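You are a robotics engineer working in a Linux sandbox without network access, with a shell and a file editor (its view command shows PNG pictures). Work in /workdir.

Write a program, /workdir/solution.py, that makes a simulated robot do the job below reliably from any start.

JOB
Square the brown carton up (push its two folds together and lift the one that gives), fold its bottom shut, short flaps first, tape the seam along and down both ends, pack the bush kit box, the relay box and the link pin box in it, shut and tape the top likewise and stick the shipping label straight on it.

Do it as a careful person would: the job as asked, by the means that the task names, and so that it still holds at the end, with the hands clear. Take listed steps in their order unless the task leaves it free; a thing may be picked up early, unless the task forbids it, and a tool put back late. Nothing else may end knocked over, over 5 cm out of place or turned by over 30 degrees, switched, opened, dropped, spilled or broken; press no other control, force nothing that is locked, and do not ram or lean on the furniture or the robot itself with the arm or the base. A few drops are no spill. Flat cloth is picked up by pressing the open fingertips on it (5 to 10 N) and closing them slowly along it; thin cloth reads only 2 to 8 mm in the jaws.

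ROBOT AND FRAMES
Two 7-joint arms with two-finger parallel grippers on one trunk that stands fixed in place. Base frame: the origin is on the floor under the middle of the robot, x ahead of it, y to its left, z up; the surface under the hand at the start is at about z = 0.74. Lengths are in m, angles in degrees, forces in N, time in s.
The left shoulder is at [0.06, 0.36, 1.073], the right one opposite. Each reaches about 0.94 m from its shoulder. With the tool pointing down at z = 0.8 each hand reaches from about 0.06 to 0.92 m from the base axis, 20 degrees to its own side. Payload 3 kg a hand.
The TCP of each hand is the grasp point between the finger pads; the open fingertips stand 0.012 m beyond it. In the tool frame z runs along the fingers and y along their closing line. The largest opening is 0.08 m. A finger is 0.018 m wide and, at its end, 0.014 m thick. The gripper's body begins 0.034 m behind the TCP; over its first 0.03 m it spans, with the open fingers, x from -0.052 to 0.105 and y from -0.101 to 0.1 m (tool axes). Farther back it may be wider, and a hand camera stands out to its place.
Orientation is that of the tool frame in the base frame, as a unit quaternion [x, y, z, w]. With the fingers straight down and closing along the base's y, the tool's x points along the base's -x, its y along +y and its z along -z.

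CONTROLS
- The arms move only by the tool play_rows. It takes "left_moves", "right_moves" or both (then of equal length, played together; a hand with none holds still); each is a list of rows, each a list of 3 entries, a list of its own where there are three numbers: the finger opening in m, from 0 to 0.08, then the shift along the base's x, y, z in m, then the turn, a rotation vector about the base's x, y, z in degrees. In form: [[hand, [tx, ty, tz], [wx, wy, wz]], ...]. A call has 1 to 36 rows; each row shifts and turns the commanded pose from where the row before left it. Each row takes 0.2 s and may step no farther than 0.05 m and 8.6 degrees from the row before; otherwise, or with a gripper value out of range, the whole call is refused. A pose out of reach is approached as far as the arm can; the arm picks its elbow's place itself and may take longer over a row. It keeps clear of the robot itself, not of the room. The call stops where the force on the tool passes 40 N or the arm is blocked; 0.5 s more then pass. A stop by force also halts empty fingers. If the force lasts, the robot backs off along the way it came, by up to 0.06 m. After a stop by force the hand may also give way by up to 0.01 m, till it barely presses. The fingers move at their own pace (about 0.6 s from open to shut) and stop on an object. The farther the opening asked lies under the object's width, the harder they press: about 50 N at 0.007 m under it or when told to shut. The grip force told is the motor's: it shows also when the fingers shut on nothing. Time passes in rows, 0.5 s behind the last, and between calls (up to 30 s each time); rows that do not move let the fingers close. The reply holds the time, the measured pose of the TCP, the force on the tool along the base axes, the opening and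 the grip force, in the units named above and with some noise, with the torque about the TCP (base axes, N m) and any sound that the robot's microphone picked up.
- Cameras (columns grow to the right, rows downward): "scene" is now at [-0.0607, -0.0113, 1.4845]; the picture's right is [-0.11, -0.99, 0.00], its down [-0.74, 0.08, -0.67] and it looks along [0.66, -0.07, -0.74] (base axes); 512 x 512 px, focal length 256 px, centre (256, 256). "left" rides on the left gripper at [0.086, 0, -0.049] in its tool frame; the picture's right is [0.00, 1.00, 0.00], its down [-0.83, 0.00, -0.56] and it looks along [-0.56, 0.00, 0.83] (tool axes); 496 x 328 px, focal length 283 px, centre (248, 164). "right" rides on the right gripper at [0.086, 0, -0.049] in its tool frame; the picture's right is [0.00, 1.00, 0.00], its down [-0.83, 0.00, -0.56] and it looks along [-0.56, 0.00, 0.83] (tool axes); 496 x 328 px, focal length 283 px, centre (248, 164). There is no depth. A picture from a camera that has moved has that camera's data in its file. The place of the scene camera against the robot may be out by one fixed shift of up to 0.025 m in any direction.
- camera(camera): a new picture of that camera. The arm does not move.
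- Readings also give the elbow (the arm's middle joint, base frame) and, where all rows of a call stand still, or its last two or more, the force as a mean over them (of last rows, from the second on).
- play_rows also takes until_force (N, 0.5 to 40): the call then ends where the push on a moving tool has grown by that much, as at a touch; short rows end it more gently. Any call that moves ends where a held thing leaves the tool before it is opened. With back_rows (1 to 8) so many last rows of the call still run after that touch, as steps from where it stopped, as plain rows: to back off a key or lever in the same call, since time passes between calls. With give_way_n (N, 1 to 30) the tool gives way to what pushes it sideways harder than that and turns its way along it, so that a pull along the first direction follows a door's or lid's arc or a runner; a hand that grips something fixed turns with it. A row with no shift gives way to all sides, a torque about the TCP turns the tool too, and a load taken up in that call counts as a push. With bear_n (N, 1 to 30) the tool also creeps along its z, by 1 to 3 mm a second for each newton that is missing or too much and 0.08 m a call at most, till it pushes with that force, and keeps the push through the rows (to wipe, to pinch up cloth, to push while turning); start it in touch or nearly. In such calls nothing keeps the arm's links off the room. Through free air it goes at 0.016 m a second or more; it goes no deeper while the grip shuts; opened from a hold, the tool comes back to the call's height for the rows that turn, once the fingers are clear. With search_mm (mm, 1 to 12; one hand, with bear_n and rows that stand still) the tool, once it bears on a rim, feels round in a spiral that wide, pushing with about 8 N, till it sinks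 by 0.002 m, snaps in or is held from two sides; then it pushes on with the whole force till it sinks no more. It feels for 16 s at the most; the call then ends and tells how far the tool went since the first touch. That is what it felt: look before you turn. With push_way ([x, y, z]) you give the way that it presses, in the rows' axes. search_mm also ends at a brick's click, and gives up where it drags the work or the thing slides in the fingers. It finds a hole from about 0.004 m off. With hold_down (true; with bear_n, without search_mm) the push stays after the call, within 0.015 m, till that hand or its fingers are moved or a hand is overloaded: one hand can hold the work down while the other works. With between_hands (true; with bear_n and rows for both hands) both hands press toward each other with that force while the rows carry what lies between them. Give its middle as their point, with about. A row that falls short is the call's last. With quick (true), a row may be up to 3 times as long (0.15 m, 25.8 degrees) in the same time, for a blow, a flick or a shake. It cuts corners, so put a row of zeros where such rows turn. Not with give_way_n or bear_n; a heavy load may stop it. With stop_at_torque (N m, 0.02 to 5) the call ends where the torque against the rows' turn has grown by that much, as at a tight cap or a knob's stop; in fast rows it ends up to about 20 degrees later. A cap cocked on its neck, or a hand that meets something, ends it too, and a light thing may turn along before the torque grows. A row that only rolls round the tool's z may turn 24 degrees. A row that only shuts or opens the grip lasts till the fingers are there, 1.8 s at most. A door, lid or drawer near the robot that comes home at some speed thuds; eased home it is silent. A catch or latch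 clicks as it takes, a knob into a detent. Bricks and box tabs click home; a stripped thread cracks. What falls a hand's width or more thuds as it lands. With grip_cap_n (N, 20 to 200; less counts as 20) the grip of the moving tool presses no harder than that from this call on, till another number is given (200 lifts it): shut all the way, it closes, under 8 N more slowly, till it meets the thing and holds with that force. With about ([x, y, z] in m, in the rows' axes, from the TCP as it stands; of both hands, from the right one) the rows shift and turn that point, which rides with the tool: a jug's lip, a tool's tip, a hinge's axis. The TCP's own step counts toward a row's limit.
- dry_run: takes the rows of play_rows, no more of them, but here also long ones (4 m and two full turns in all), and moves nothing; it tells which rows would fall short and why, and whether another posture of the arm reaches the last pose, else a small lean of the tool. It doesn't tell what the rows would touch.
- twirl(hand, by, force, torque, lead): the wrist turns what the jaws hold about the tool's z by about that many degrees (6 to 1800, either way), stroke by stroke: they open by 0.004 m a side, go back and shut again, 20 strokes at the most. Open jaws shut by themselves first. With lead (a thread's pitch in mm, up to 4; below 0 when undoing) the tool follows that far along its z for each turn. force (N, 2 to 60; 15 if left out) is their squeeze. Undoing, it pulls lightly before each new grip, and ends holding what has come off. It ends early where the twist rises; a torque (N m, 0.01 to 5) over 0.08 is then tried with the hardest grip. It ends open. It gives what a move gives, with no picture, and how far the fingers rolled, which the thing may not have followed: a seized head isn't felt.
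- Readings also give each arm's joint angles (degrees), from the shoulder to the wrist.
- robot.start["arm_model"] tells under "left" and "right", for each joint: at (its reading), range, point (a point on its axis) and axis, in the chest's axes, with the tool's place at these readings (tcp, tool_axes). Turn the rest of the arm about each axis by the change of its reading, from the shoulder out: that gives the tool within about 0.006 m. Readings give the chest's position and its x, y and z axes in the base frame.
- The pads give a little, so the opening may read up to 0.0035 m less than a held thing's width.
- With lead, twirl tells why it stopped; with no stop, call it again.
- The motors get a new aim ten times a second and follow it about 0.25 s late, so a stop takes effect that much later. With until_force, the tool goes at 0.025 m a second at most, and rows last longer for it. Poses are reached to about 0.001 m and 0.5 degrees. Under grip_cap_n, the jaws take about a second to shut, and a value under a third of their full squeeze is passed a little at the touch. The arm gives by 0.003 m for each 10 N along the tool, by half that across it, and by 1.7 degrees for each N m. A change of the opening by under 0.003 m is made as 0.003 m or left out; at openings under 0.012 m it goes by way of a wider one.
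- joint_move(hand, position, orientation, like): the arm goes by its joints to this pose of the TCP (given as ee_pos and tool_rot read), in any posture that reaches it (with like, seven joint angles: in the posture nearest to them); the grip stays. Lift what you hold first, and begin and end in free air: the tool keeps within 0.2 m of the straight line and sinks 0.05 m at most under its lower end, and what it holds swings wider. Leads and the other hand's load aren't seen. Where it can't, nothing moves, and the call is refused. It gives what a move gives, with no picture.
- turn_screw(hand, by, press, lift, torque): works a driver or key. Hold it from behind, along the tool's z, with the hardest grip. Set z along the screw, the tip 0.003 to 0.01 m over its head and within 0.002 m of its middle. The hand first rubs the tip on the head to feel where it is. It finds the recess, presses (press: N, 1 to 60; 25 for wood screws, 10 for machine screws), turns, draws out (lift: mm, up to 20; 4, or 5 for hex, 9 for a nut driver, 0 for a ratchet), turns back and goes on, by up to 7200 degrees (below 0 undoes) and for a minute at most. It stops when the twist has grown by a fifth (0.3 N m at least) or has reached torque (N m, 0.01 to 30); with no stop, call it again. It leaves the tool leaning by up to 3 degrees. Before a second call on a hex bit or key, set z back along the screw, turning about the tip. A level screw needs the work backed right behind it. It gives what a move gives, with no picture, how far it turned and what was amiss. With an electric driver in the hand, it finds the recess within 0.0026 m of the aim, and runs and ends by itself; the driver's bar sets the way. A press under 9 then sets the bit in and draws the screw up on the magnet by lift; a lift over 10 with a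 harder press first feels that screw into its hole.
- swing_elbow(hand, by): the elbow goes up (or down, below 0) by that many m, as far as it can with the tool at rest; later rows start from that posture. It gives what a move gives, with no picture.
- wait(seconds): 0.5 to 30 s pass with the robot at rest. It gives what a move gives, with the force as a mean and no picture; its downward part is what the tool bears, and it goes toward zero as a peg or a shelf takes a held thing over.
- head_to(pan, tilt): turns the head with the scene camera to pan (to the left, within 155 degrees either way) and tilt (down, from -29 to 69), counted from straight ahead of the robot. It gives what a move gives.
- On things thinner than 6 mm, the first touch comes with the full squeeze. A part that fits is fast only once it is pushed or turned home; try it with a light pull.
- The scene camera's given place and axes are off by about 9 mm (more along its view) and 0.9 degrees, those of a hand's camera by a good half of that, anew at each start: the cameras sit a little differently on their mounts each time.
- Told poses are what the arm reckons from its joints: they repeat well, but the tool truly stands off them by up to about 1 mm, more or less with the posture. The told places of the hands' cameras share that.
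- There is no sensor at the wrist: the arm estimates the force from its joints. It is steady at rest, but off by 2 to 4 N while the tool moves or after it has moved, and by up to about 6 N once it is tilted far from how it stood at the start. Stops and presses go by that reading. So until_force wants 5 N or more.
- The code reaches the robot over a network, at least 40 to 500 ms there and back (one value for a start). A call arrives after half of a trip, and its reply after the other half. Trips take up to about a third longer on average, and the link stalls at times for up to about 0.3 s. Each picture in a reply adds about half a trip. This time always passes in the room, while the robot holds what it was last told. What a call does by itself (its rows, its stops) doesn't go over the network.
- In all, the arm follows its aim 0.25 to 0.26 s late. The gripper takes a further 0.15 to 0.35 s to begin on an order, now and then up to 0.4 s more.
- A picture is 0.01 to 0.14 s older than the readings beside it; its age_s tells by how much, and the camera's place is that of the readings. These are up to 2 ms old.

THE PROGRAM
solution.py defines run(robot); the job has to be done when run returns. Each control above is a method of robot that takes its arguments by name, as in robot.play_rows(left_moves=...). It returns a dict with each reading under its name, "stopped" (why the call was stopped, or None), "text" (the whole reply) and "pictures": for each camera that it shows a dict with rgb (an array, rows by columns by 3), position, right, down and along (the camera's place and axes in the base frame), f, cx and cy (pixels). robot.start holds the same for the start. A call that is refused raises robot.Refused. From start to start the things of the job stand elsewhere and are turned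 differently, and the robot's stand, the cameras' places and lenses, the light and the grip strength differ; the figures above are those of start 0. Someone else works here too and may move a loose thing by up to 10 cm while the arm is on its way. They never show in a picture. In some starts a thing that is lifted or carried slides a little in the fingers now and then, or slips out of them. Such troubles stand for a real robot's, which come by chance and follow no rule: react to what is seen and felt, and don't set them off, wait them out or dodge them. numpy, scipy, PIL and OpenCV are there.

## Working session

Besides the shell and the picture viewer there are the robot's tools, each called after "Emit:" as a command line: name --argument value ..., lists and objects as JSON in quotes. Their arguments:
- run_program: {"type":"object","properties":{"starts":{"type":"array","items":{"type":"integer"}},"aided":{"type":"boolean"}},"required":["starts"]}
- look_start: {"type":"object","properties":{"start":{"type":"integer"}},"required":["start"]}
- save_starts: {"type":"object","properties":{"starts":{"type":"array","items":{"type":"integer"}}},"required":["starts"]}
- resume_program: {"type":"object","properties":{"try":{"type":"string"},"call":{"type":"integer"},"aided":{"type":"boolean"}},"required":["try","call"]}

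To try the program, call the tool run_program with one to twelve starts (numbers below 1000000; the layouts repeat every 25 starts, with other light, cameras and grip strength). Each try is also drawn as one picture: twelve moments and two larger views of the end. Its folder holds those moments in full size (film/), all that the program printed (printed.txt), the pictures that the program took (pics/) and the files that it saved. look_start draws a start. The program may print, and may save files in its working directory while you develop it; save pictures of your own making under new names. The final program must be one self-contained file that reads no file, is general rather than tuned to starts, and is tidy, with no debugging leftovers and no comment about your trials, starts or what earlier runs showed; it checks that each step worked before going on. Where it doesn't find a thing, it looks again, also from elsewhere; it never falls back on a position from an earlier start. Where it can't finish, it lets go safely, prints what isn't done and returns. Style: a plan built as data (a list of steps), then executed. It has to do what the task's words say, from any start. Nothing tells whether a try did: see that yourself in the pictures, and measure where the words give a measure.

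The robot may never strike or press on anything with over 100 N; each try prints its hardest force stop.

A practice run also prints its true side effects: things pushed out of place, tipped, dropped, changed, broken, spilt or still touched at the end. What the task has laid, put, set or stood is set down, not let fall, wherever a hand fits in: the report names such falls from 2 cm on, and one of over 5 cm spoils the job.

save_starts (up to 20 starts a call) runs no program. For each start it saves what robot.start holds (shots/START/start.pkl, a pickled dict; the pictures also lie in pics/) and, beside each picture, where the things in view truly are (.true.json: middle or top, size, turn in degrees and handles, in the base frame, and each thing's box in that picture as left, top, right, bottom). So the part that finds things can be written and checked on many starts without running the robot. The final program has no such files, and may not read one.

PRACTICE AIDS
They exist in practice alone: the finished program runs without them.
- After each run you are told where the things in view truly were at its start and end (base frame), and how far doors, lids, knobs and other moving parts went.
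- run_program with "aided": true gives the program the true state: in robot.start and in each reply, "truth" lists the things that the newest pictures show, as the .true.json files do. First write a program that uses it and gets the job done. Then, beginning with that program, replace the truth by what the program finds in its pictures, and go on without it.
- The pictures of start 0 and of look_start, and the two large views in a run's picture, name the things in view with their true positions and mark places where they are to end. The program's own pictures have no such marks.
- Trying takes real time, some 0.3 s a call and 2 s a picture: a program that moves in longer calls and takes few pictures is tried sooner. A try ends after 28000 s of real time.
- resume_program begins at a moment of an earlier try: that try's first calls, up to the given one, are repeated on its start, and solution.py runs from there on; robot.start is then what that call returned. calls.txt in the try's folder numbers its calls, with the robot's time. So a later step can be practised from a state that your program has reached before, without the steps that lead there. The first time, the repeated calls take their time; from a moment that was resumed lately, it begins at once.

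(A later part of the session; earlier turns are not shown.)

```bash
cd /workdir; mkdir -p tools view; cat > tools/summ.py <<'E'
import json,glob,pickle
for s in range(25):
    T={}
    for c in ['scene','left','right']:
        for t in json.load(open(f'shots/{s}/pics/000_{c}.true.json'))['things']: T[t['name']]=t
    d=pickle.load(open(f'shots/{s}/start.pkl','rb'))
    print('---',s,d['left_ee_pos'],d['right_ee_pos'],d['head pan, tilt'], d['pictures']['scene']['position'], d['pictures']['scene']['f'], d['pictures']['left']['f'])
    for n,t in T.items():
        if 'flap' in n: continue
        print('  ',n,{k:v for k,v in t.items() if k not in('name','box','tilt','moves','shut_open')})
E
python3 tools/summ.py
```

```text
--- 0 [0.5618, 0.2208, 1.0672] [0.6216, -0.2102, 1.0485] [-6.3, 48.1] [-0.0607 -0.0113  1.4845] 255.9 283.2
   bush kit box {'centre': [0.807, -0.333, 0.758], 'size': [0.09, 0.052, 0.036], 'yaw': 5.0, 'foot_top_z': [0.74, 0.776]}
   brown carton inside {'top': [0.671, 0.071, 0.818], 'size': [0.208, 0.138], 'yaw': -97.0}
   relay box {'centre': [0.65, 0.245, 0.758], 'size': [0.05, 0.044, 0.036], 'yaw': -128.0, 'foot_top_z': [0.74, 0.776]}
   link pin box {'centre': [0.824, 0.265, 0.755], 'size': [0.085, 0.036, 0.03], 'yaw': -10.0, 'foot_top_z': [0.74, 0.77]}
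   shipping label {'centre': [0.933, -0.275, 0.815], 'size': [0.076, 0.114, 0.0], 'yaw': -71.0, 'foot_top_z': [0.814, 0.816]}
   brown carton back wall {'centre': [0.697, -0.083, 0.751], 'axis': [-0.99, 0.12, 0.0], 'pivot': [0.684, -0.192, 0.749], 'now': 178.0}
   brown carton left wall {'centre': [0.719, 0.101, 0.748], 'axis': [-0.99, 0.12, 0.0], 'pivot': [0.71, 0.026, 0.749], 'now': 2.0}
   label feeder {'centre': [0.958, -0.266, 0.777], 'size': [0.12, 0.118, 0.075], 'yaw': -71.0, 'foot_top_z': [0.74, 0.815]}
   red tape gun {'centre': [0.818, 0.395, 0.769], 'size': [0.307, 0.125, 0.058], 'yaw': -4.0, 'foot_top_z': [0.74, 0.798], 'handles': [[0.724, 0.383, 0.769]]}
--- 1 [0.547, 0.2542, 1.042] [0.5519, -0.2324, 0.9764] [5.7, 34.5] [-0.0451  0.012   1.5113] 239.0 283.2
   brown carton {'centre': [0.707, 0.104, 0.742], 'size': [0.22, 0.101, 0.004], 'yaw': -92.0, 'foot_top_z': [0.74, 0.743]}
   bush kit box {'centre': [0.68, -0.255, 0.758], 'size': [0.09, 0.052, 0.036], 'yaw': -146.0, 'foot_top_z': [0.74, 0.776]}
   brown carton inside {'top': [0.662, 0.106, 0.818], 'size': [0.208, 0.138], 'yaw': -92.0}
   relay box {'centre': [0.68, 0.294, 0.758], 'size': [0.05, 0.044, 0.036], 'yaw': -75.0, 'foot_top_z': [0.74, 0.776]}
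   link pin box {'centre': [0.918, 0.277, 0.755], 'size': [0.085, 0.036, 0.03], 'yaw': 4.0, 'foot_top_z': [0.74, 0.77]}
   shipping label {'centre': [0.803, -0.258, 0.815], 'size': [0.076, 0.114, 0.0], 'yaw': -80.0, 'foot_top_z': [0.814, 0.816]}
   brown carton right wall {'centre': [0.699, -0.081, 0.744], 'axis': [-1.0, 0.04, 0.0], 'pivot': [0.702, -0.006, 0.743], 'now': 2.0}
   brown carton back wall {'centre': [0.7, -0.046, 0.751], 'axis': [-1.0, 0.04, 0.0], 'pivot': [0.696, -0.155, 0.749], 'now': 178.0}
   label feeder {'centre': [0.829, -0.254, 0.777], 'size': [0.12, 0.118, 0.075], 'yaw': -80.0, 'foot_top_z': [0.74, 0.815]}
   brown carton left wall {'centre': [0.708, 0.139, 0.748], 'axis': [-1.0, 0.04, 0.0], 'pivot': [0.705, 0.064, 0.749], 'now': 2.0}
--- 2 [0.4826, 0.1986, 0.9838] [0.6057, -0.2936, 0.9815] [1.5, 51.5] [-0.0649  0.0027  1.4786] 251.0 283.2
   bush kit box {'centre': [0.64, -0.34, 0.758], 'size': [0.09, 0.052, 0.036], 'yaw': 31.0, 'foot_top_z': [0.74, 0.776]}
   brown carton inside {'top': [0.666, 0.006, 0.818], 'size': [0.208, 0.138], 'yaw': -110.0}
   relay box {'centre': [0.593, 0.193, 0.758], 'size': [0.05, 0.044, 0.036], 'yaw': -116.0, 'foot_top_z': [0.74, 0.776]}
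   link pin box {'centre': [0.7, 0.194, 0.755], 'size': [0.085, 0.036, 0.03], 'yaw': -161.0, 'foot_top_z': [0.74, 0.77]}
   shipping label {'centre': [0.825, -0.307, 0.815], 'size': [0.076, 0.114, 0.0], 'yaw': -117.0, 'foot_top_z': [0.814, 0.816]}
   brown carton right wall {'centre': [0.643, -0.183, 0.744], 'axis': [-0.94, 0.35, 0.0], 'pivot': [0.67, -0.113, 0.743], 'now': 2.0}
   brown carton back wall {'centre': [0.656, -0.15, 0.751], 'axis': [-0.94, 0.35, 0.0], 'pivot': [0.617, -0.253, 0.749], 'now': 178.0}
   label feeder {'centre': [0.848, -0.319, 0.777], 'size': [0.12, 0.118, 0.075], 'yaw': -117.0, 'foot_top_z': [0.74, 0.815]}
   brown carton left wall {'centre': [0.72, 0.023, 0.748], 'axis': [-0.94, 0.35, 0.0], 'pivot': [0.694, -0.047, 0.749], 'now': 2.0}
--- 3 [0.5355, 0.2213, 1.0274] [0.4833, -0.2916, 1.0631] [-7.4, 44.6] [-0.0565 -0.0139  1.491 ] 214.0 283.2
   brown carton {'centre': [0.759, -0.018, 0.742], 'size': [0.22, 0.101, 0.004], 'yaw': -93.0, 'foot_top_z': [0.74, 0.743]}
   bush kit box {'centre': [0.616, -0.405, 0.758], 'size': [0.09, 0.052, 0.036], 'yaw': -141.0, 'foot_top_z': [0.74, 0.776]}
   brown carton inside {'top': [0.715, -0.015, 0.818], 'size': [0.208, 0.138], 'yaw': -93.0}
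   relay box {'centre': [0.592, 0.153, 0.758], 'size': [0.05, 0.044, 0.036], 'yaw': -124.0, 'foot_top_z': [0.74, 0.776]}
   link pin box {'centre': [0.803, 0.136, 0.755], 'size': [0.085, 0.036, 0.03], 'yaw': -1.0, 'foot_top_z': [0.74, 0.77]}
   shipping label {'centre': [0.761, -0.36, 0.815], 'size': [0.076, 0.114, 0.0], 'yaw': -107.0, 'foot_top_z': [0.814, 0.816]}
   red tape gun {'centre': [0.777, 0.301, 0.769], 'size': [0.307, 0.125, 0.058], 'yaw': 13.0, 'foot_top_z': [0.74, 0.798], 'handles': [[0.69, 0.264, 0.769]]}
   brown carton left wall {'centre': [0.761, 0.017, 0.748], 'axis': [-1.0, 0.05, 0.0], 'pivot': [0.757, -0.058, 0.749], 'now': 2.0}
   label feeder {'centre': [0.786, -0.367, 0.777], 'size': [0.12, 0.118, 0.075], 'yaw': -107.0, 'foot_top_z': [0.74, 0.815]}
   brown carton back wall {'centre': [0.751, -0.168, 0.751], 'axis': [-1.0, 0.05, 0.0], 'pivot': [0.746, -0.277, 0.749], 'now': 178.0}
--- 4 [0.4774, 0.2854, 1.0328] [0.6234, -0.2218, 1.004] [-4.6, 37.9] [-0.0482 -0.0094  1.5042] 253.6 283.2
   brown carton {'centre': [0.74, 0.127, 0.742], 'size': [0.22, 0.101, 0.004], 'yaw': -90.0, 'foot_top_z': [0.74, 0.743]}
   bush kit box {'centre': [0.668, -0.238, 0.758], 'size': [0.09, 0.052, 0.036], 'yaw': -120.0, 'foot_top_z': [0.74, 0.776]}
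   brown carton inside {'top': [0.695, 0.127, 0.818], 'size': [0.208, 0.138], 'yaw': -90.0}
   relay box {'centre': [0.574, 0.24, 0.758], 'size': [0.05, 0.044, 0.036], 'yaw': 89.0, 'foot_top_z': [0.74, 0.776]}
   link pin box {'centre': [0.898, 0.127, 0.755], 'size': [0.085, 0.036, 0.03], 'yaw': 98.0, 'foot_top_z': [0.74, 0.77]}
   shipping label {'centre': [0.8, -0.292, 0.815], 'size': [0.076, 0.114, 0.0], 'yaw': -70.0, 'foot_top_z': [0.814, 0.816]}
   label feeder {'centre': [0.824, -0.284, 0.777], 'size': [0.12, 0.118, 0.075], 'yaw': -70.0, 'foot_top_z': [0.74, 0.815]}
   brown carton right wall {'centre': [0.741, -0.058, 0.744], 'axis': [-1.0, -0.01, 0.0], 'pivot': [0.74, 0.017, 0.743], 'now': 2.0}
   brown carton back wall {'centre': [0.741, -0.022, 0.751], 'axis': [-1.0, -0.01, 0.0], 'pivot': [0.741, -0.132, 0.749], 'now': 178.0}
   brown carton left wall {'centre': [0.739, 0.163, 0.748], 'axis': [-1.0, -0.01, 0.0], 'pivot': [0.74, 0.088, 0.749], 'now': 2.0}
--- 5 [0.6259, 0.2442, 1.0122] [0.5884, -0.2296, 1.0372] [-7.0, 51.7] [-0.066  -0.012   1.4781] 245.2 283.2
   brown carton {'centre': [0.732, 0.006, 0.742], 'size': [0.22, 0.101, 0.004], 'yaw': -104.0, 'foot_top_z': [0.74, 0.743]}
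   bush kit box {'centre': [0.716, -0.376, 0.758], 'size': [0.09, 0.052, 0.036], 'yaw': -42.0, 'foot_top_z': [0.74, 0.776]}
   brown carton inside {'top': [0.689, 0.017, 0.818], 'size': [0.208, 0.138], 'yaw': -104.0}
   relay box {'centre': [0.681, 0.198, 0.758], 'size': [0.05, 0.044, 0.036], 'yaw': 94.0, 'foot_top_z': [0.74, 0.776]}
   link pin box {'centre': [0.77, 0.194, 0.755], 'size': [0.085, 0.036, 0.03], 'yaw': 25.0, 'foot_top_z': [0.74, 0.77]}
   shipping label {'centre': [0.853, -0.294, 0.815], 'size': [0.076, 0.114, 0.0], 'yaw': -112.0, 'foot_top_z': [0.814, 0.816]}
   red tape gun {'centre': [0.76, 0.341, 0.769], 'size': [0.307, 0.125, 0.058], 'yaw': 11.0, 'foot_top_z': [0.74, 0.798], 'handles': [[0.671, 0.307, 0.769]]}
   brown carton back wall {'centre': [0.695, -0.139, 0.751], 'axis': [-0.97, 0.24, 0.0], 'pivot': [0.668, -0.246, 0.749], 'now': 178.0}
   brown carton left wall {'centre': [0.74, 0.04, 0.748], 'axis': [-0.97, 0.24, 0.0], 'pivot': [0.722, -0.033, 0.749], 'now': 2.0}
   label feeder {'centre': [0.877, -0.304, 0.777], 'size': [0.12, 0.118, 0.075], 'yaw': -112.0, 'foot_top_z': [0.74, 0.815]}
--- 6 [0.6517, 0.2026, 0.9775] [0.4523, -0.2605, 0.9747] [-13.6, 40.9] [-0.0542 -0.0265  1.4982] 219.9 283.2
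   brown carton {'centre': [0.705, -0.018, 0.742], 'size': [0.22, 0.101, 0.004], 'yaw': -108.0, 'foot_top_z': [0.74, 0.743]}
   bush kit box {'centre': [0.62, -0.328, 0.758], 'size': [0.09, 0.052, 0.036], 'yaw': 90.0, 'foot_top_z': [0.74, 0.776]}
   brown carton inside {'top': [0.662, -0.004, 0.818], 'size': [0.208, 0.138], 'yaw': -108.0}
   relay box {'centre': [0.757, 0.19, 0.758], 'size': [0.05, 0.044, 0.036], 'yaw': 26.0, 'foot_top_z': [0.74, 0.776]}
   link pin box {'centre': [0.892, 0.073, 0.755], 'size': [0.085, 0.036, 0.03], 'yaw': -82.0, 'foot_top_z': [0.74, 0.77]}
   shipping label {'centre': [0.873, -0.231, 0.815], 'size': [0.076, 0.114, 0.0], 'yaw': -65.0, 'foot_top_z': [0.814, 0.816]}
   red tape gun {'centre': [0.8, 0.335, 0.769], 'size': [0.307, 0.125, 0.058], 'yaw': -4.0, 'foot_top_z': [0.74, 0.798], 'handles': [[0.705, 0.324, 0.769]]}
   brown carton left wall {'centre': [0.716, 0.016, 0.748], 'axis': [-0.95, 0.31, 0.0], 'pivot': [0.692, -0.056, 0.749], 'now': 2.0}
   brown carton right wall {'centre': [0.647, -0.194, 0.744], 'axis': [-0.95, 0.31, 0.0], 'pivot': [0.67, -0.122, 0.743], 'now': 2.0}
   brown carton back wall {'centre': [0.658, -0.16, 0.751], 'axis': [-0.95, 0.31, 0.0], 'pivot': [0.624, -0.265, 0.749], 'now': 178.0}
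--- 7 [0.5367, 0.2418, 1.0394] [0.5586, -0.216, 1.0201] [-5.4, 42.3] [-0.0531 -0.0105  1.4956] 239.5 283.2
   brown carton {'centre': [0.713, 0.007, 0.742], 'size': [0.22, 0.101, 0.004], 'yaw': -88.0, 'foot_top_z': [0.74, 0.743]}
   bush kit box {'centre': [0.741, -0.321, 0.758], 'size': [0.09, 0.052, 0.036], 'yaw': 164.0, 'foot_top_z': [0.74, 0.776]}
   brown carton inside {'top': [0.669, 0.006, 0.818], 'size': [0.208, 0.138], 'yaw': -88.0}
   relay box {'centre': [0.657, 0.203, 0.758], 'size': [0.05, 0.044, 0.036], 'yaw': 73.0, 'foot_top_z': [0.74, 0.776]}
   link pin box {'centre': [0.779, 0.197, 0.755], 'size': [0.085, 0.036, 0.03], 'yaw': 21.0, 'foot_top_z': [0.74, 0.77]}
   shipping label {'centre': [0.886, -0.306, 0.815], 'size': [0.076, 0.114, 0.0], 'yaw': -120.0, 'foot_top_z': [0.814, 0.816]}
   brown carton back wall {'centre': [0.719, -0.142, 0.751], 'axis': [-1.0, -0.04, 0.0], 'pivot': [0.723, -0.252, 0.749], 'now': 178.0}
   brown carton left wall {'centre': [0.712, 0.042, 0.748], 'axis': [-1.0, -0.04, 0.0], 'pivot': [0.715, -0.033, 0.749], 'now': 2.0}
   label feeder {'centre': [0.908, -0.319, 0.777], 'size': [0.12, 0.118, 0.075], 'yaw': -120.0, 'foot_top_z': [0.74, 0.815]}
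   red tape gun {'centre': [0.842, 0.358, 0.769], 'size': [0.307, 0.125, 0.058], 'yaw': -10.0, 'foot_top_z': [0.74, 0.798], 'handles': [[0.746, 0.358, 0.769]]}
--- 8 [0.6475, 0.1358, 1.0768] [0.5306, -0.3415, 0.983] [-12.5, 44.3] [-0.0578 -0.0236  1.4916] 222.3 283.2
   brown carton {'centre': [0.709, -0.05, 0.742], 'size': [0.22, 0.101, 0.004], 'yaw': -91.0, 'foot_top_z': [0.74, 0.743]}
   bush kit box {'centre': [0.67, -0.483, 0.758], 'size': [0.09, 0.052, 0.036], 'yaw': 71.0, 'foot_top_z': [0.74, 0.776]}
   brown carton inside {'top': [0.664, -0.05, 0.818], 'size': [0.208, 0.138], 'yaw': -91.0}
   relay box {'centre': [0.59, 0.121, 0.758], 'size': [0.05, 0.044, 0.036], 'yaw': -84.0, 'foot_top_z': [0.74, 0.776]}
   link pin box {'centre': [0.777, 0.156, 0.755], 'size': [0.085, 0.036, 0.03], 'yaw': -8.0, 'foot_top_z': [0.74, 0.77]}
   shipping label {'centre': [0.802, -0.402, 0.815], 'size': [0.076, 0.114, 0.0], 'yaw': -112.0, 'foot_top_z': [0.814, 0.816]}
   brown carton back wall {'centre': [0.706, -0.2, 0.751], 'axis': [-1.0, 0.02, 0.0], 'pivot': [0.704, -0.31, 0.749], 'now': 178.0}
   red tape gun {'centre': [0.709, 0.283, 0.769], 'size': [0.307, 0.125, 0.058], 'yaw': 10.0, 'foot_top_z': [0.74, 0.798], 'handles': [[0.619, 0.25, 0.769]]}
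   brown carton left wall {'centre': [0.709, -0.015, 0.748], 'axis': [-1.0, 0.02, 0.0], 'pivot': [0.708, -0.09, 0.749], 'now': 2.0}
   label feeder {'centre': [0.826, -0.411, 0.777], 'size': [0.12, 0.118, 0.075], 'yaw': -112.0, 'foot_top_z': [0.74, 0.815]}
--- 9 [0.4801, 0.0698, 1.0091] [0.5252, -0.4466, 1.0649] [-13.2, 50.3] [-0.0658 -0.023   1.4806] 264.3 283.2
   brown carton {'centre': [0.715, -0.119, 0.742], 'size': [0.22, 0.101, 0.004], 'yaw': -94.0, 'foot_top_z': [0.74, 0.743]}
   bush kit box {'centre': [0.677, -0.531, 0.758], 'size': [0.09, 0.052, 0.036], 'yaw': 90.0, 'foot_top_z': [0.74, 0.776]}
   brown carton inside {'top': [0.67, -0.115, 0.818], 'size': [0.208, 0.138], 'yaw': -94.0}
   relay box {'centre': [0.593, 0.052, 0.758], 'size': [0.05, 0.044, 0.036], 'yaw': 12.0, 'foot_top_z': [0.74, 0.776]}
   link pin box {'centre': [0.7, 0.07, 0.755], 'size': [0.085, 0.036, 0.03], 'yaw': -28.0, 'foot_top_z': [0.74, 0.77]}
   shipping label {'centre': [0.825, -0.477, 0.815], 'size': [0.076, 0.114, 0.0], 'yaw': -90.0, 'foot_top_z': [0.814, 0.816]}
   brown carton left wall {'centre': [0.717, -0.084, 0.748], 'axis': [-1.0, 0.07, 0.0], 'pivot': [0.712, -0.159, 0.749], 'now': 2.0}
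   brown carton back wall {'centre': [0.703, -0.268, 0.751], 'axis': [-1.0, 0.07, 0.0], 'pivot': [0.695, -0.378, 0.749], 'now': 178.0}
   label feeder {'centre': [0.851, -0.476, 0.777], 'size': [0.12, 0.118, 0.075], 'yaw': -90.0, 'foot_top_z': [0.74, 0.815]}
--- 10 [0.5099, 0.2343, 1.0401] [0.6636, -0.213, 1.0835] [1.9, 44.6] [-0.0556  0.0036  1.491 ] 235.1 283.2
   bush kit box {'centre': [0.65, -0.236, 0.758], 'size': [0.09, 0.052, 0.036], 'yaw': -101.0, 'foot_top_z': [0.74, 0.776]}
   brown carton inside {'top': [0.669, 0.137, 0.818], 'size': [0.208, 0.138], 'yaw': -101.0}
   relay box {'centre': [0.551, 0.264, 0.758], 'size': [0.05, 0.044, 0.036], 'yaw': -89.0, 'foot_top_z': [0.74, 0.776]}
   link pin box {'centre': [0.85, 0.27, 0.755], 'size': [0.085, 0.036, 0.03], 'yaw': -7.0, 'foot_top_z': [0.74, 0.77]}
   shipping label {'centre': [0.884, -0.195, 0.815], 'size': [0.076, 0.114, 0.0], 'yaw': -68.0, 'foot_top_z': [0.814, 0.816]}
   brown carton left wall {'centre': [0.719, 0.163, 0.748], 'axis': [-0.98, 0.18, 0.0], 'pivot': [0.706, 0.089, 0.749], 'now': 2.0}
   brown carton right wall {'centre': [0.679, -0.054, 0.744], 'axis': [-0.98, 0.18, 0.0], 'pivot': [0.693, 0.02, 0.743], 'now': 2.0}
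   brown carton back wall {'centre': [0.685, -0.019, 0.751], 'axis': [-0.98, 0.18, 0.0], 'pivot': [0.665, -0.127, 0.749], 'now': 178.0}
   label feeder {'centre': [0.908, -0.185, 0.777], 'size': [0.12, 0.118, 0.075], 'yaw': -68.0, 'foot_top_z': [0.74, 0.815]}
   red tape gun {'centre': [0.717, 0.443, 0.769], 'size': [0.307, 0.125, 0.058], 'yaw': 4.0, 'foot_top_z': [0.74, 0.798], 'handles': [[0.625, 0.419, 0.769]]}
--- 11 [0.5594, 0.1821, 1.0613] [0.5143, -0.2544, 1.0781] [-10.1, 50.1] [-0.0645 -0.0177  1.481 ] 234.1 283.2
   bush kit box {'centre': [0.699, -0.332, 0.758], 'size': [0.09, 0.052, 0.036], 'yaw': -84.0, 'foot_top_z': [0.74, 0.776]}
   brown carton inside {'top': [0.692, 0.015, 0.818], 'size': [0.208, 0.138], 'yaw': -102.0}
   relay box {'centre': [0.581, 0.205, 0.758], 'size': [0.05, 0.044, 0.036], 'yaw': 148.0, 'foot_top_z': [0.74, 0.776]}
   link pin box {'centre': [0.75, 0.209, 0.755], 'size': [0.085, 0.036, 0.03], 'yaw': -11.0, 'foot_top_z': [0.74, 0.77]}
< truncated lines 124-143 >
...55], 'size': [0.085, 0.036, 0.03], 'yaw': 19.0, 'foot_top_z': [0.74, 0.77]}
   shipping label {'centre': [0.841, -0.257, 0.815], 'size': [0.076, 0.114, 0.0], 'yaw': -106.0, 'foot_top_z': [0.814, 0.816]}
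   brown carton right wall {'centre': [0.671, -0.093, 0.744], 'axis': [-0.96, 0.28, 0.0], 'pivot': [0.692, -0.021, 0.743], 'now': 2.0}
   brown carton back wall {'centre': [0.681, -0.06, 0.751], 'axis': [-0.96, 0.28, 0.0], 'pivot': [0.65, -0.165, 0.749], 'now': 178.0}
   brown carton left wall {'centre': [0.733, 0.118, 0.748], 'axis': [-0.96, 0.28, 0.0], 'pivot': [0.712, 0.046, 0.749], 'now': 2.0}
   label feeder {'centre': [0.866, -0.264, 0.777], 'size': [0.12, 0.118, 0.075], 'yaw': -106.0, 'foot_top_z': [0.74, 0.815]}
--- 14 [0.5936, 0.2556, 1.0199] [0.6776, -0.1538, 0.9835] [1.1, 44.1] [-0.0549  0.002   1.4921] 198.8 283.2
   bush kit box {'centre': [0.631, -0.22, 0.758], 'size': [0.09, 0.052, 0.036], 'yaw': 0.0, 'foot_top_z': [0.74, 0.776]}
   brown carton inside {'top': [0.665, 0.096, 0.818], 'size': [0.208, 0.138], 'yaw': -94.0}
   relay box {'centre': [0.64, 0.273, 0.758], 'size': [0.05, 0.044, 0.036], 'yaw': -93.0, 'foot_top_z': [0.74, 0.776]}
   link pin box {'centre': [0.842, 0.286, 0.755], 'size': [0.085, 0.036, 0.03], 'yaw': -177.0, 'foot_top_z': [0.74, 0.77]}
   shipping label {'centre': [0.748, -0.279, 0.815], 'size': [0.076, 0.114, 0.0], 'yaw': -71.0, 'foot_top_z': [0.814, 0.816]}
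   brown carton back wall {'centre': [0.698, -0.056, 0.751], 'axis': [-1.0, 0.07, 0.0], 'pivot': [0.691, -0.166, 0.749], 'now': 178.0}
   label feeder {'centre': [0.772, -0.27, 0.777], 'size': [0.12, 0.118, 0.075], 'yaw': -71.0, 'foot_top_z': [0.74, 0.815]}
   brown carton left wall {'centre': [0.712, 0.128, 0.748], 'axis': [-1.0, 0.07, 0.0], 'pivot': [0.706, 0.053, 0.749], 'now': 2.0}
   red tape gun {'centre': [0.801, 0.457, 0.769], 'size': [0.307, 0.125, 0.058], 'yaw': -8.0, 'foot_top_z': [0.74, 0.798], 'handles': [[0.706, 0.453, 0.769]]}
--- 15 [0.6085, 0.3347, 1.0449] [0.5543, -0.2285, 1.0846] [-2.8, 42.7] [-0.0532 -0.0054  1.4948] 225.9 283.2
   brown carton {'centre': [0.677, 0.115, 0.742], 'size': [0.22, 0.101, 0.004], 'yaw': -95.0, 'foot_top_z': [0.74, 0.743]}
   bush kit box {'centre': [0.631, -0.258, 0.758], 'size': [0.09, 0.052, 0.036], 'yaw': 77.0, 'foot_top_z': [0.74, 0.776]}
   brown carton inside {'top': [0.632, 0.118, 0.818], 'size': [0.208, 0.138], 'yaw': -95.0}
   relay box {'centre': [0.594, 0.298, 0.758], 'size': [0.05, 0.044, 0.036], 'yaw': -57.0, 'foot_top_z': [0.74, 0.776]}
   link pin box {'centre': [0.754, 0.306, 0.755], 'size': [0.085, 0.036, 0.03], 'yaw': 160.0, 'foot_top_z': [0.74, 0.77]}
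   shipping label {'centre': [0.875, -0.231, 0.815], 'size': [0.076, 0.114, 0.0], 'yaw': -105.0, 'foot_top_z': [0.814, 0.816]}
   brown carton left wall {'centre': [0.68, 0.15, 0.748], 'axis': [-1.0, 0.09, 0.0], 'pivot': [0.673, 0.075, 0.749], 'now': 2.0}
   red tape gun {'centre': [0.831, 0.428, 0.769], 'size': [0.307, 0.125, 0.058], 'yaw': 4.0, 'foot_top_z': [0.74, 0.798], 'handles': [[0.738, 0.405, 0.769]]}
   brown carton right wall {'centre': [0.661, -0.07, 0.744], 'axis': [-1.0, 0.09, 0.0], 'pivot': [0.667, 0.005, 0.743], 'now': 2.0}
   brown carton back wall {'centre': [0.664, -0.035, 0.751], 'axis': [-1.0, 0.09, 0.0], 'pivot': [0.655, -0.144, 0.749], 'now': 178.0}
--- 16 [0.4769, 0.2385, 1.0691] [0.6358, -0.2205, 1.0188] [-1.5, 42.4] [-0.0528 -0.0029  1.4954] 195.9 283.2
   bush kit box {'centre': [0.735, -0.394, 0.758], 'size': [0.09, 0.052, 0.036], 'yaw': -83.0, 'foot_top_z': [0.74, 0.776]}
   brown carton inside {'top': [0.675, 0.036, 0.818], 'size': [0.208, 0.138], 'yaw': -96.0}
   relay box {'centre': [0.577, 0.172, 0.758], 'size': [0.05, 0.044, 0.036], 'yaw': 173.0, 'foot_top_z': [0.74, 0.776]}
   link pin box {'centre': [0.806, 0.227, 0.755], 'size': [0.085, 0.036, 0.03], 'yaw': -13.0, 'foot_top_z': [0.74, 0.77]}
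   shipping label {'centre': [0.84, -0.272, 0.815], 'size': [0.076, 0.114, 0.0], 'yaw': -110.0, 'foot_top_z': [0.814, 0.816]}
   brown carton back wall {'centre': [0.703, -0.118, 0.751], 'axis': [-0.99, 0.11, 0.0], 'pivot': [0.691, -0.227, 0.749], 'now': 178.0}
   label feeder {'centre': [0.864, -0.281, 0.777], 'size': [0.12, 0.118, 0.075], 'yaw': -110.0, 'foot_top_z': [0.74, 0.815]}
   brown carton left wall {'centre': [0.723, 0.066, 0.748], 'axis': [-0.99, 0.11, 0.0], 'pivot': [0.715, -0.009, 0.749], 'now': 2.0}
--- 17 [0.5783, 0.3301, 0.983] [0.5023, -0.1774, 0.9981] [2.0, 34.1] [-0.0442  0.0041  1.5121] 254.8 283.2
   brown carton {'centre': [0.716, 0.057, 0.742], 'size': [0.22, 0.101, 0.004], 'yaw': -90.0, 'foot_top_z': [0.74, 0.743]}
   bush kit box {'centre': [0.608, -0.267, 0.758], 'size': [0.09, 0.052, 0.036], 'yaw': -138.0, 'foot_top_z': [0.74, 0.776]}
   brown carton inside {'top': [0.671, 0.057, 0.818], 'size': [0.208, 0.138], 'yaw': -90.0}
   relay box {'centre': [0.615, 0.211, 0.758], 'size': [0.05, 0.044, 0.036], 'yaw': -13.0, 'foot_top_z': [0.74, 0.776]}
   link pin box {'centre': [0.726, 0.241, 0.755], 'size': [0.085, 0.036, 0.03], 'yaw': 6.0, 'foot_top_z': [0.74, 0.77]}
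   shipping label {'centre': [0.842, -0.3, 0.815], 'size': [0.076, 0.114, 0.0], 'yaw': -104.0, 'foot_top_z': [0.814, 0.816]}
   red tape gun {'centre': [0.729, 0.367, 0.769], 'size': [0.307, 0.125, 0.058], 'yaw': -3.0, 'foot_top_z': [0.74, 0.798], 'handles': [[0.634, 0.355, 0.769]]}
   brown carton back wall {'centre': [0.715, -0.093, 0.751], 'axis': [-1.0, 0.0, 0.0], 'pivot': [0.715, -0.203, 0.749], 'now': 178.0}
   brown carton left wall {'centre': [0.716, 0.092, 0.748], 'axis': [-1.0, 0.0, 0.0], 'pivot': [0.716, 0.017, 0.749], 'now': 2.0}
   label feeder {'centre': [0.868, -0.306, 0.777], 'size': [0.12, 0.118, 0.075], 'yaw': -104.0, 'foot_top_z': [0.74, 0.815]}
--- 18 [0.5806, 0.324, 1.0193] [0.5396, -0.2141, 1.0189] [-0.3, 53.1] [-6.7200e-02 -4.0000e-04  1.4759e+00] 198.4 283.2
   brown carton {'centre': [0.735, 0.095, 0.742], 'size': [0.22, 0.101, 0.004], 'yaw': -98.0, 'foot_top_z': [0.74, 0.743]}
   bush kit box {'centre': [0.62, -0.25, 0.758], 'size': [0.09, 0.052, 0.036], 'yaw': -70.0, 'foot_top_z': [0.74, 0.776]}
   brown carton inside {'top': [0.691, 0.102, 0.818], 'size': [0.208, 0.138], 'yaw': -98.0}
   relay box {'centre': [0.595, 0.285, 0.758], 'size': [0.05, 0.044, 0.036], 'yaw': -153.0, 'foot_top_z': [0.74, 0.776]}
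   link pin box {'centre': [0.801, 0.281, 0.755], 'size': [0.085, 0.036, 0.03], 'yaw': -6.0, 'foot_top_z': [0.74, 0.77]}
   shipping label {'centre': [0.711, -0.248, 0.815], 'size': [0.076, 0.114, 0.0], 'yaw': -92.0, 'foot_top_z': [0.814, 0.816]}
   label feeder {'centre': [0.737, -0.249, 0.777], 'size': [0.12, 0.118, 0.075], 'yaw': -92.0, 'foot_top_z': [0.74, 0.815]}
   brown carton right wall {'centre': [0.709, -0.088, 0.744], 'axis': [-0.99, 0.14, 0.0], 'pivot': [0.72, -0.014, 0.743], 'now': 2.0}
   red tape gun {'centre': [0.769, 0.461, 0.769], 'size': [0.307, 0.125, 0.058], 'yaw': -5.0, 'foot_top_z': [0.74, 0.798], 'handles': [[0.675, 0.452, 0.769]]}
   brown carton back wall {'centre': [0.714, -0.053, 0.751], 'axis': [-0.99, 0.14, 0.0], 'pivot': [0.699, -0.162, 0.749], 'now': 178.0}
   brown carton left wall {'centre': [0.74, 0.13, 0.748], 'axis': [-0.99, 0.14, 0.0], 'pivot': [0.73, 0.056, 0.749], 'now': 2.0}
--- 19 [0.4706, 0.2117, 1.0393] [0.6335, -0.2035, 1.0356] [4.4, 35.7] [-0.0459  0.009   1.5088] 237.6 283.2
   brown carton {'centre': [0.679, 0.061, 0.742], 'size': [0.22, 0.101, 0.004], 'yaw': -79.0, 'foot_top_z': [0.74, 0.743]}
   bush kit box {'centre': [0.618, -0.314, 0.758], 'size': [0.09, 0.052, 0.036], 'yaw': -106.0, 'foot_top_z': [0.74, 0.776]}
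   brown carton inside {'top': [0.635, 0.052, 0.818], 'size': [0.208, 0.138], 'yaw': -79.0}
   relay box {'centre': [0.718, 0.246, 0.758], 'size': [0.05, 0.044, 0.036], 'yaw': -166.0, 'foot_top_z': [0.74, 0.776]}
   link pin box {'centre': [0.554, 0.256, 0.755], 'size': [0.085, 0.036, 0.03], 'yaw': -90.0, 'foot_top_z': [0.74, 0.77]}
   shipping label {'centre': [0.757, -0.281, 0.815], 'size': [0.076, 0.114, 0.0], 'yaw': -106.0, 'foot_top_z': [0.814, 0.816]}
   label feeder {'centre': [0.782, -0.288, 0.777], 'size': [0.12, 0.118, 0.075], 'yaw': -106.0, 'foot_top_z': [0.74, 0.815]}
   brown carton back wall {'centre': [0.709, -0.086, 0.751], 'axis': [-0.98, -0.2, 0.0], 'pivot': [0.73, -0.194, 0.749], 'now': 178.0}
   brown carton left wall {'centre': [0.672, 0.095, 0.748], 'axis': [-0.98, -0.2, 0.0], 'pivot': [0.687, 0.022, 0.749], 'now': 2.0}
--- 20 [0.4721, 0.28, 1.0842] [0.5666, -0.2208, 1.0567] [3.6, 42.2] [-0.0528  0.007   1.4957] 224.1 283.2
   brown carton {'centre': [0.711, 0.078, 0.742], 'size': [0.22, 0.101, 0.004], 'yaw': -94.0, 'foot_top_z': [0.74, 0.743]}
   bush kit box {'centre': [0.697, -0.305, 0.758], 'size': [0.09, 0.052, 0.036], 'yaw': -158.0, 'foot_top_z': [0.74, 0.776]}
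   brown carton inside {'top': [0.666, 0.081, 0.818], 'size': [0.208, 0.138], 'yaw': -94.0}
   relay box {'centre': [0.923, 0.153, 0.758], 'size': [0.05, 0.044, 0.036], 'yaw': -22.0, 'foot_top_z': [0.74, 0.776]}
   link pin box {'centre': [0.62, 0.323, 0.755], 'size': [0.085, 0.036, 0.03], 'yaw': -124.0, 'foot_top_z': [0.74, 0.77]}
   shipping label {'centre': [0.874, -0.145, 0.815], 'size': [0.076, 0.114, 0.0], 'yaw': -121.0, 'foot_top_z': [0.814, 0.816]}
   brown carton back wall {'centre': [0.7, -0.072, 0.751], 'axis': [-1.0, 0.07, 0.0], 'pivot': [0.692, -0.181, 0.749], 'now': 178.0}
   label feeder {'centre': [0.896, -0.159, 0.777], 'size': [0.12, 0.118, 0.075], 'yaw': -121.0, 'foot_top_z': [0.74, 0.815]}
   brown carton left wall {'centre': [0.713, 0.113, 0.748], 'axis': [-1.0, 0.07, 0.0], 'pivot': [0.708, 0.038, 0.749], 'now': 2.0}
--- 21 [0.6011, 0.2042, 0.9797] [0.5367, -0.2369, 0.9773] [-11.0, 40.9] [-0.0531 -0.0215  1.4982] 218.0 283.2
   brown carton {'centre': [0.725, -0.025, 0.742], 'size': [0.22, 0.101, 0.004], 'yaw': -90.0, 'foot_top_z': [0.74, 0.743]}
   bush kit box {'centre': [0.658, -0.359, 0.758], 'size': [0.09, 0.052, 0.036], 'yaw': 92.0, 'foot_top_z': [0.74, 0.776]}
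   brown carton inside {'top': [0.68, -0.025, 0.818], 'size': [0.208, 0.138], 'yaw': -90.0}
   relay box {'centre': [0.64, 0.15, 0.758], 'size': [0.05, 0.044, 0.036], 'yaw': -98.0, 'foot_top_z': [0.74, 0.776]}
   link pin box {'centre': [0.78, 0.118, 0.755], 'size': [0.085, 0.036, 0.03], 'yaw': -167.0, 'foot_top_z': [0.74, 0.77]}
   shipping label {'centre': [0.795, -0.39, 0.815], 'size': [0.076, 0.114, 0.0], 'yaw': -90.0, 'foot_top_z': [0.814, 0.816]}
   red tape gun {'centre': [0.744, 0.269, 0.769], 'size': [0.307, 0.125, 0.058], 'yaw': 10.0, 'foot_top_z': [0.74, 0.798], 'handles': [[0.655, 0.235, 0.769]]}
   brown carton back wall {'centre': [0.725, -0.175, 0.751], 'axis': [-1.0, 0.0, 0.0], 'pivot': [0.725, -0.285, 0.749], 'now': 178.0}
   brown carton left wall {'centre': [0.725, 0.01, 0.748], 'axis': [-1.0, 0.0, 0.0], 'pivot': [0.725, -0.065, 0.749], 'now': 2.0}
   label feeder {'centre': [0.821, -0.39, 0.777], 'size': [0.12, 0.118, 0.075], 'yaw': -90.0, 'foot_top_z': [0.74, 0.815]}
--- 22 [0.5609, 0.2467, 1.0435] [0.4748, -0.3016, 1.0227] [-14.8, 52.2] [-0.0692 -0.0251  1.4774] 203.4 283.2
   brown carton {'centre': [0.683, -0.033, 0.742], 'size': [0.22, 0.101, 0.004], 'yaw': -81.0, 'foot_top_z': [0.74, 0.743]}
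   bush kit box {'centre': [0.716, -0.427, 0.758], 'size': [0.09, 0.052, 0.036], 'yaw': -54.0, 'foot_top_z': [0.74, 0.776]}
   brown carton inside {'top': [0.639, -0.04, 0.818], 'size': [0.208, 0.138], 'yaw': -81.0}
   relay box {'centre': [0.602, 0.194, 0.758], 'size': [0.05, 0.044, 0.036], 'yaw': -74.0, 'foot_top_z': [0.74, 0.776]}
   link pin box {'centre': [0.824, 0.216, 0.755], 'size': [0.085, 0.036, 0.03], 'yaw': 179.0, 'foot_top_z': [0.74, 0.77]}
   shipping label {'centre': [0.878, -0.311, 0.815], 'size': [0.076, 0.114, 0.0], 'yaw': -116.0, 'foot_top_z': [0.814, 0.816]}
   red tape gun {'centre': [0.73, 0.364, 0.769], 'size': [0.307, 0.125, 0.058], 'yaw': 13.0, 'foot_top_z': [0.74, 0.798], 'handles': [[0.643, 0.326, 0.769]]}
   brown carton back wall {'centre': [0.706, -0.181, 0.751], 'axis': [-0.99, -0.15, 0.0], 'pivot': [0.723, -0.29, 0.749], 'now': 178.0}
   brown carton left wall {'centre': [0.677, 0.002, 0.748], 'axis': [-0.99, -0.15, 0.0], 'pivot': [0.689, -0.073, 0.749], 'now': 2.0}
--- 23 [0.4487, 0.2601, 1.0504] [0.5905, -0.1901, 1.05] [0.1, 51.6] [-6.5100e-02  2.0000e-04  1.4784e+00] 231.2 283.2
   bush kit box {'centre': [0.697, -0.281, 0.758], 'size': [0.09, 0.052, 0.036], 'yaw': 156.0, 'foot_top_z': [0.74, 0.776]}
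   brown carton inside {'top': [0.686, 0.116, 0.818], 'size': [0.208, 0.138], 'yaw': -111.0}
   relay box {'centre': [0.559, 0.2, 0.758], 'size': [0.05, 0.044, 0.036], 'yaw': 109.0, 'foot_top_z': [0.74, 0.776]}
   link pin box {'centre': [0.649, 0.275, 0.755], 'size': [0.085, 0.036, 0.03], 'yaw': 1.0, 'foot_top_z': [0.74, 0.77]}
   shipping label {'centre': [0.825, -0.205, 0.815], 'size': [0.076, 0.114, 0.0], 'yaw': -113.0, 'foot_top_z': [0.814, 0.816]}
   brown carton right wall {'centre': [0.662, -0.073, 0.744], 'axis': [-0.94, 0.35, 0.0], 'pivot': [0.689, -0.002, 0.743], 'now': 2.0}
   brown carton back wall {'centre': [0.675, -0.04, 0.751], 'axis': [-0.94, 0.35, 0.0], 'pivot': [0.636, -0.143, 0.749], 'now': 178.0}
   label feeder {'centre': [0.849, -0.216, 0.777], 'size': [0.12, 0.118, 0.075], 'yaw': -113.0, 'foot_top_z': [0.74, 0.815]}
   brown carton left wall {'centre': [0.74, 0.133, 0.748], 'axis': [-0.94, 0.35, 0.0], 'pivot': [0.713, 0.063, 0.749], 'now': 2.0}
--- 24 [0.5989, 0.2911, 1.0433] [0.5623, -0.1482, 0.9877] [-2.3, 42.0] [-0.0524 -0.0045  1.4962] 228.9 283.2
   brown carton {'centre': [0.715, 0.127, 0.742], 'size': [0.22, 0.101, 0.004], 'yaw': -86.0, 'foot_top_z': [0.74, 0.743]}
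   bush kit box {'centre': [0.618, -0.249, 0.758], 'size': [0.09, 0.052, 0.036], 'yaw': 80.0, 'foot_top_z': [0.74, 0.776]}
   brown carton inside {'top': [0.67, 0.124, 0.818], 'size': [0.208, 0.138], 'yaw': -86.0}
   relay box {'centre': [0.608, 0.338, 0.758], 'size': [0.05, 0.044, 0.036], 'yaw': -81.0, 'foot_top_z': [0.74, 0.776]}
   link pin box {'centre': [0.822, 0.313, 0.755], 'size': [0.085, 0.036, 0.03], 'yaw': 155.0, 'foot_top_z': [0.74, 0.77]}
   shipping label {'centre': [0.866, -0.167, 0.815], 'size': [0.076, 0.114, 0.0], 'yaw': -117.0, 'foot_top_z': [0.814, 0.816]}
   brown carton back wall {'centre': [0.724, -0.022, 0.751], 'axis': [-1.0, -0.06, 0.0], 'pivot': [0.731, -0.132, 0.749], 'now': 178.0}
   brown carton left wall {'centre': [0.712, 0.162, 0.748], 'axis': [-1.0, -0.06, 0.0], 'pivot': [0.717, 0.087, 0.749], 'now': 2.0}
   red tape gun {'centre': [0.739, 0.46, 0.769], 'size': [0.307, 0.125, 0.058], 'yaw': 2.0, 'foot_top_z': [0.74, 0.798], 'handles': [[0.646, 0.439, 0.769]]}
   label feeder {'centre': [0.889, -0.179, 0.777], 'size': [0.12, 0.118, 0.075], 'yaw': -117.0, 'foot_top_z': [0.74, 0.815]}
```

```bash
cd /workdir; cat > tools/mont.py <<'E'
from PIL import Image
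ims=[Image.open(f'shots/{s}/pics/000_scene.png').crop((96,100,416,300)) for s in range(25)]
W,H=320,200
m=Image.new('RGB',(W*5,H*5))
for i,im in enumerate(ims): m.paste(im,((i%5)*W,(i//5)*H))
m.save('view/m.png')
E
python3 tools/mont.py
```

```text
(no output)
```

View /workdir/view/m.png

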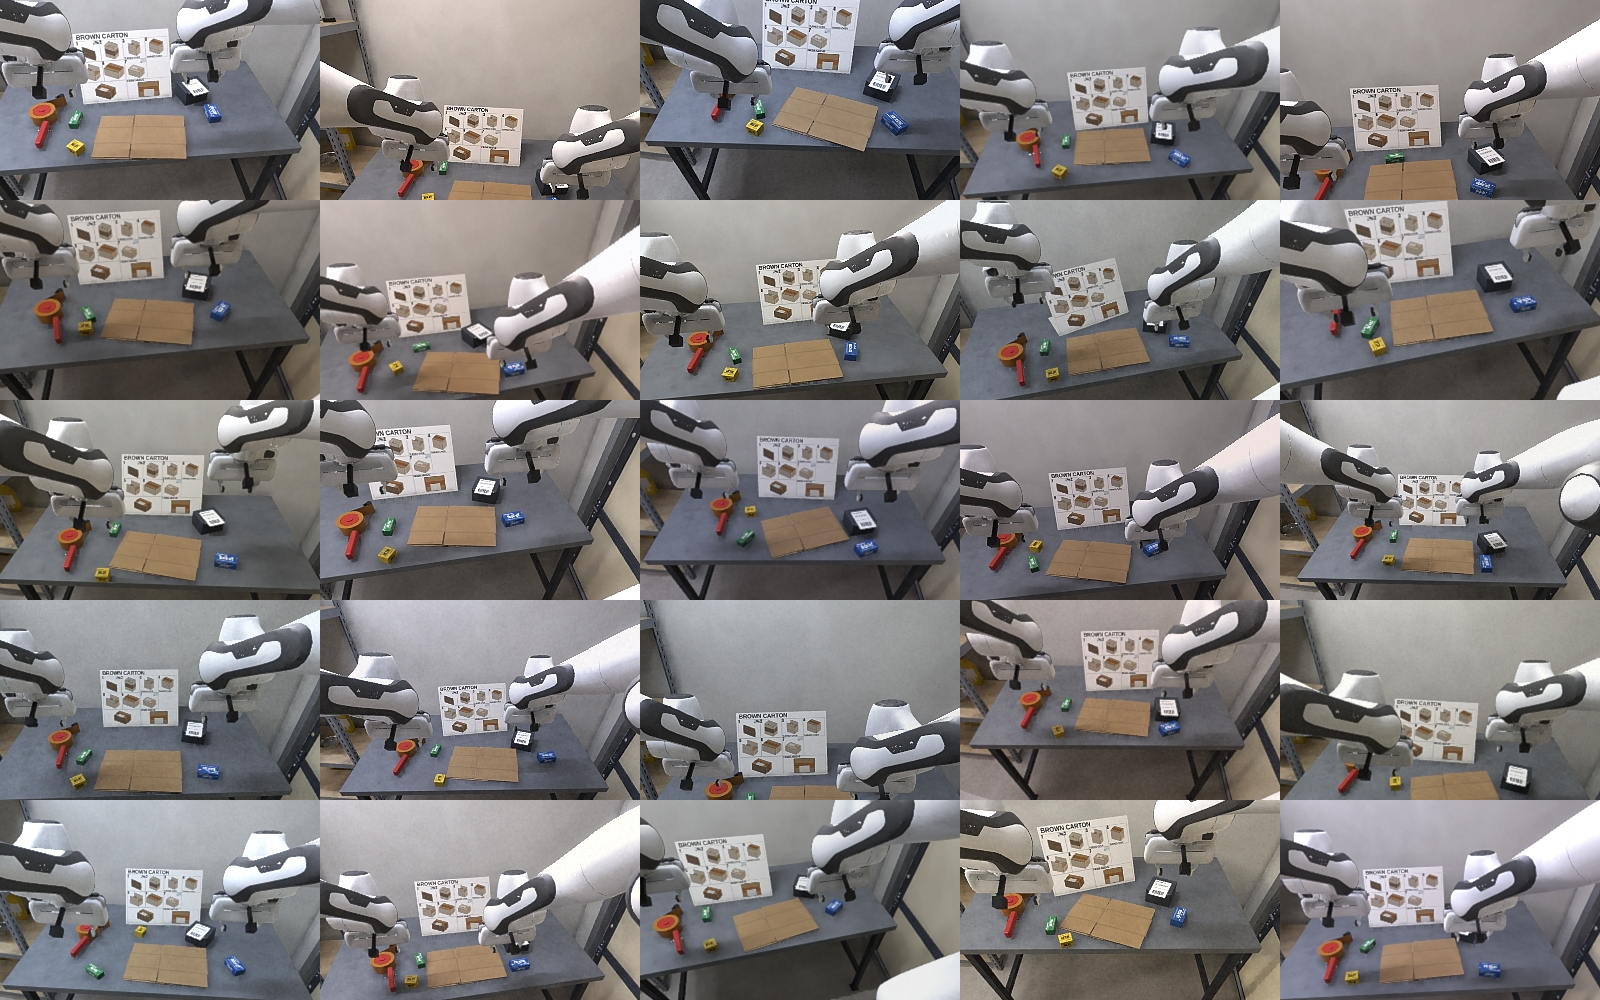

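```bash
cd /workdir; mkdir -p src; cat > src/lib0.py <<'E'
import numpy as np, time
from scipy.spatial.transform import Rotation as Rot
from PIL import Image
def A(*a): return np.array(a[0] if len(a)==1 else a,float)
def unit(v): v=A(v); return v/np.linalg.norm(v)
def frame(z,y):
    z=unit(z); y=A(y); y=unit(y-z*(y@z)); return np.column_stack([np.cross(y,z),y,z])
def rot(axis,deg): return Rot.from_rotvec(unit(axis)*np.radians(deg)).as_matrix()
DOWN=frame([0,0,-1],[0,1,0])
CAMP=A(0.086,0,-0.049); CAMR=np.column_stack([[0,1,0],[-0.8271,0,-0.562],[-0.562,0,0.8271]])
class Bot:
    def __init__(s,robot):
        s.r=robot; s.last=robot.start; s.truth={}
        s.grip={h:min(0.08,round(robot.start[h+'_grip_width'],3)) for h in('left','right')}
        s.note(robot.start)
    def note(s,rep):
        s.last={**s.last,**rep}
        for t in (rep.get('truth') or []) if not isinstance(rep.get('truth'),dict) else rep['truth']['things']: s.truth[t['name']]=t
        return rep
    def pose(s,h): return A(s.last[h+'_ee_pos']),Rot.from_quat(s.last[h+'_tool_rot']).as_matrix()
    def force(s,h): return A(s.last[h+'_wrist_force'])
    def rows(s,h,way,step=0.04,turn=8,n=None):
        p,R=s.pose(h); out=[]
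        for w in way:
            q=p if w[0] is None else A(w[0]); Q=R if w[1] is None else w[1]
            g=s.grip[h] if len(w)<3 or w[2] is None else w[2]; s.grip[h]=g
            rv=Rot.from_matrix(Q@R.T).as_rotvec(degrees=True)
            k=max(1,int(np.ceil(np.linalg.norm(q-p)/step)),int(np.ceil(np.linalg.norm(rv)/turn))) if n is None else n
            out+=[[float(g),((q-p)/k).tolist(),(rv/k).tolist()]]*k
            p,R=q,Q
        return out
    def play(s,rows,**kw):
        n=max(len(v) for v in rows.values())
        for h in rows: rows[h]=rows[h]+[[rows[h][-1][0],[0,0,0],[0,0,0]]]*(n-len(rows[h]))
        for i in range(0,n,36):
            rep=s.note(s.r.play_rows(**{h+'_moves':v[i:i+36] for h,v in rows.items()},**kw))
            if rep['stopped']: print('STOP',rep['stopped']); break
        return rep
    def go(s,h,*way,step=0.04,turn=8,n=None,**kw): return s.play({h:s.rows(h,way,step,turn,n)},**kw)
    def both(s,l,r,step=0.04,turn=8,n=None,**kw): return s.play({'left':s.rows('left',l,step,turn,n),'right':s.rows('right',r,step,turn,n)},**kw)
    def cam(s,c,name=None):
        rep=s.note(s.r.camera(camera=c)); p=rep['pictures'][c]
        if name: Image.fromarray(p['rgb']).save(name+'.png')
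        return p
    def aim(s,eye,at,up=(0,0,1)):
        al=unit(A(at)-A(eye)); dn=A(up)-al*(al@A(up)); dn=unit(dn); C=np.column_stack([np.cross(dn,al),dn,al])
        R=C@CAMR.T; u,_,vt=np.linalg.svd(R); R=u@vt
        return A(eye)-R@CAMP,R
    def show(s,tag=''):
        print(tag,'t=%.1f'%s.last['clock'],*[f"{h[0]}: p{np.round(s.last[h+'_ee_pos'],4).tolist()} F{s.last[h+'_wrist_force']} g{s.last[h+'_grip_width']}/{s.last[h+'_grasp_force']}" for h in('left','right')])
E
cat > src/ex1.py <<'E'
def run(robot):
    b=Bot(robot)
    print(type(robot.start.get('truth')), [m for m in dir(robot) if not m.startswith('_')])
    rep=b.go('right',b.aim([0.78,-0.03,1.05],[1.02,-0.0,0.86]))
    print(rep['text']); print(rep.keys(), rep['pictures'].keys())
    b.cam('right','board0')
    b.go('right',b.aim([0.85,-0.05,1.0],[1.03,-0.05,0.88])); b.cam('right','board1')
    b.go('right',b.aim([0.85,0.05,1.0],[1.03,0.05,0.88])); b.cam('right','board2')
    b.go('right',b.aim([0.80,-0.30,0.98],[0.94,-0.275,0.81])); b.cam('right','feed0')
    b.go('right',b.aim([0.80,-0.45,0.92],[0.94,-0.275,0.80])); b.cam('right','feed1')
    b.go('left',b.aim([0.70,0.39,1.02],[0.82,0.395,0.77])); b.cam('left','gun0')
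    b.go('left',b.aim([0.82,0.40,0.98],[0.90,0.40,0.77])); b.cam('left','gun1')
    b.go('left',b.aim([0.80,0.58,0.95],[0.88,0.40,0.77])); b.cam('left','gun2')
    b.show()
E
cat src/lib0.py src/ex1.py > solution.py
```

```text
(no output)
```

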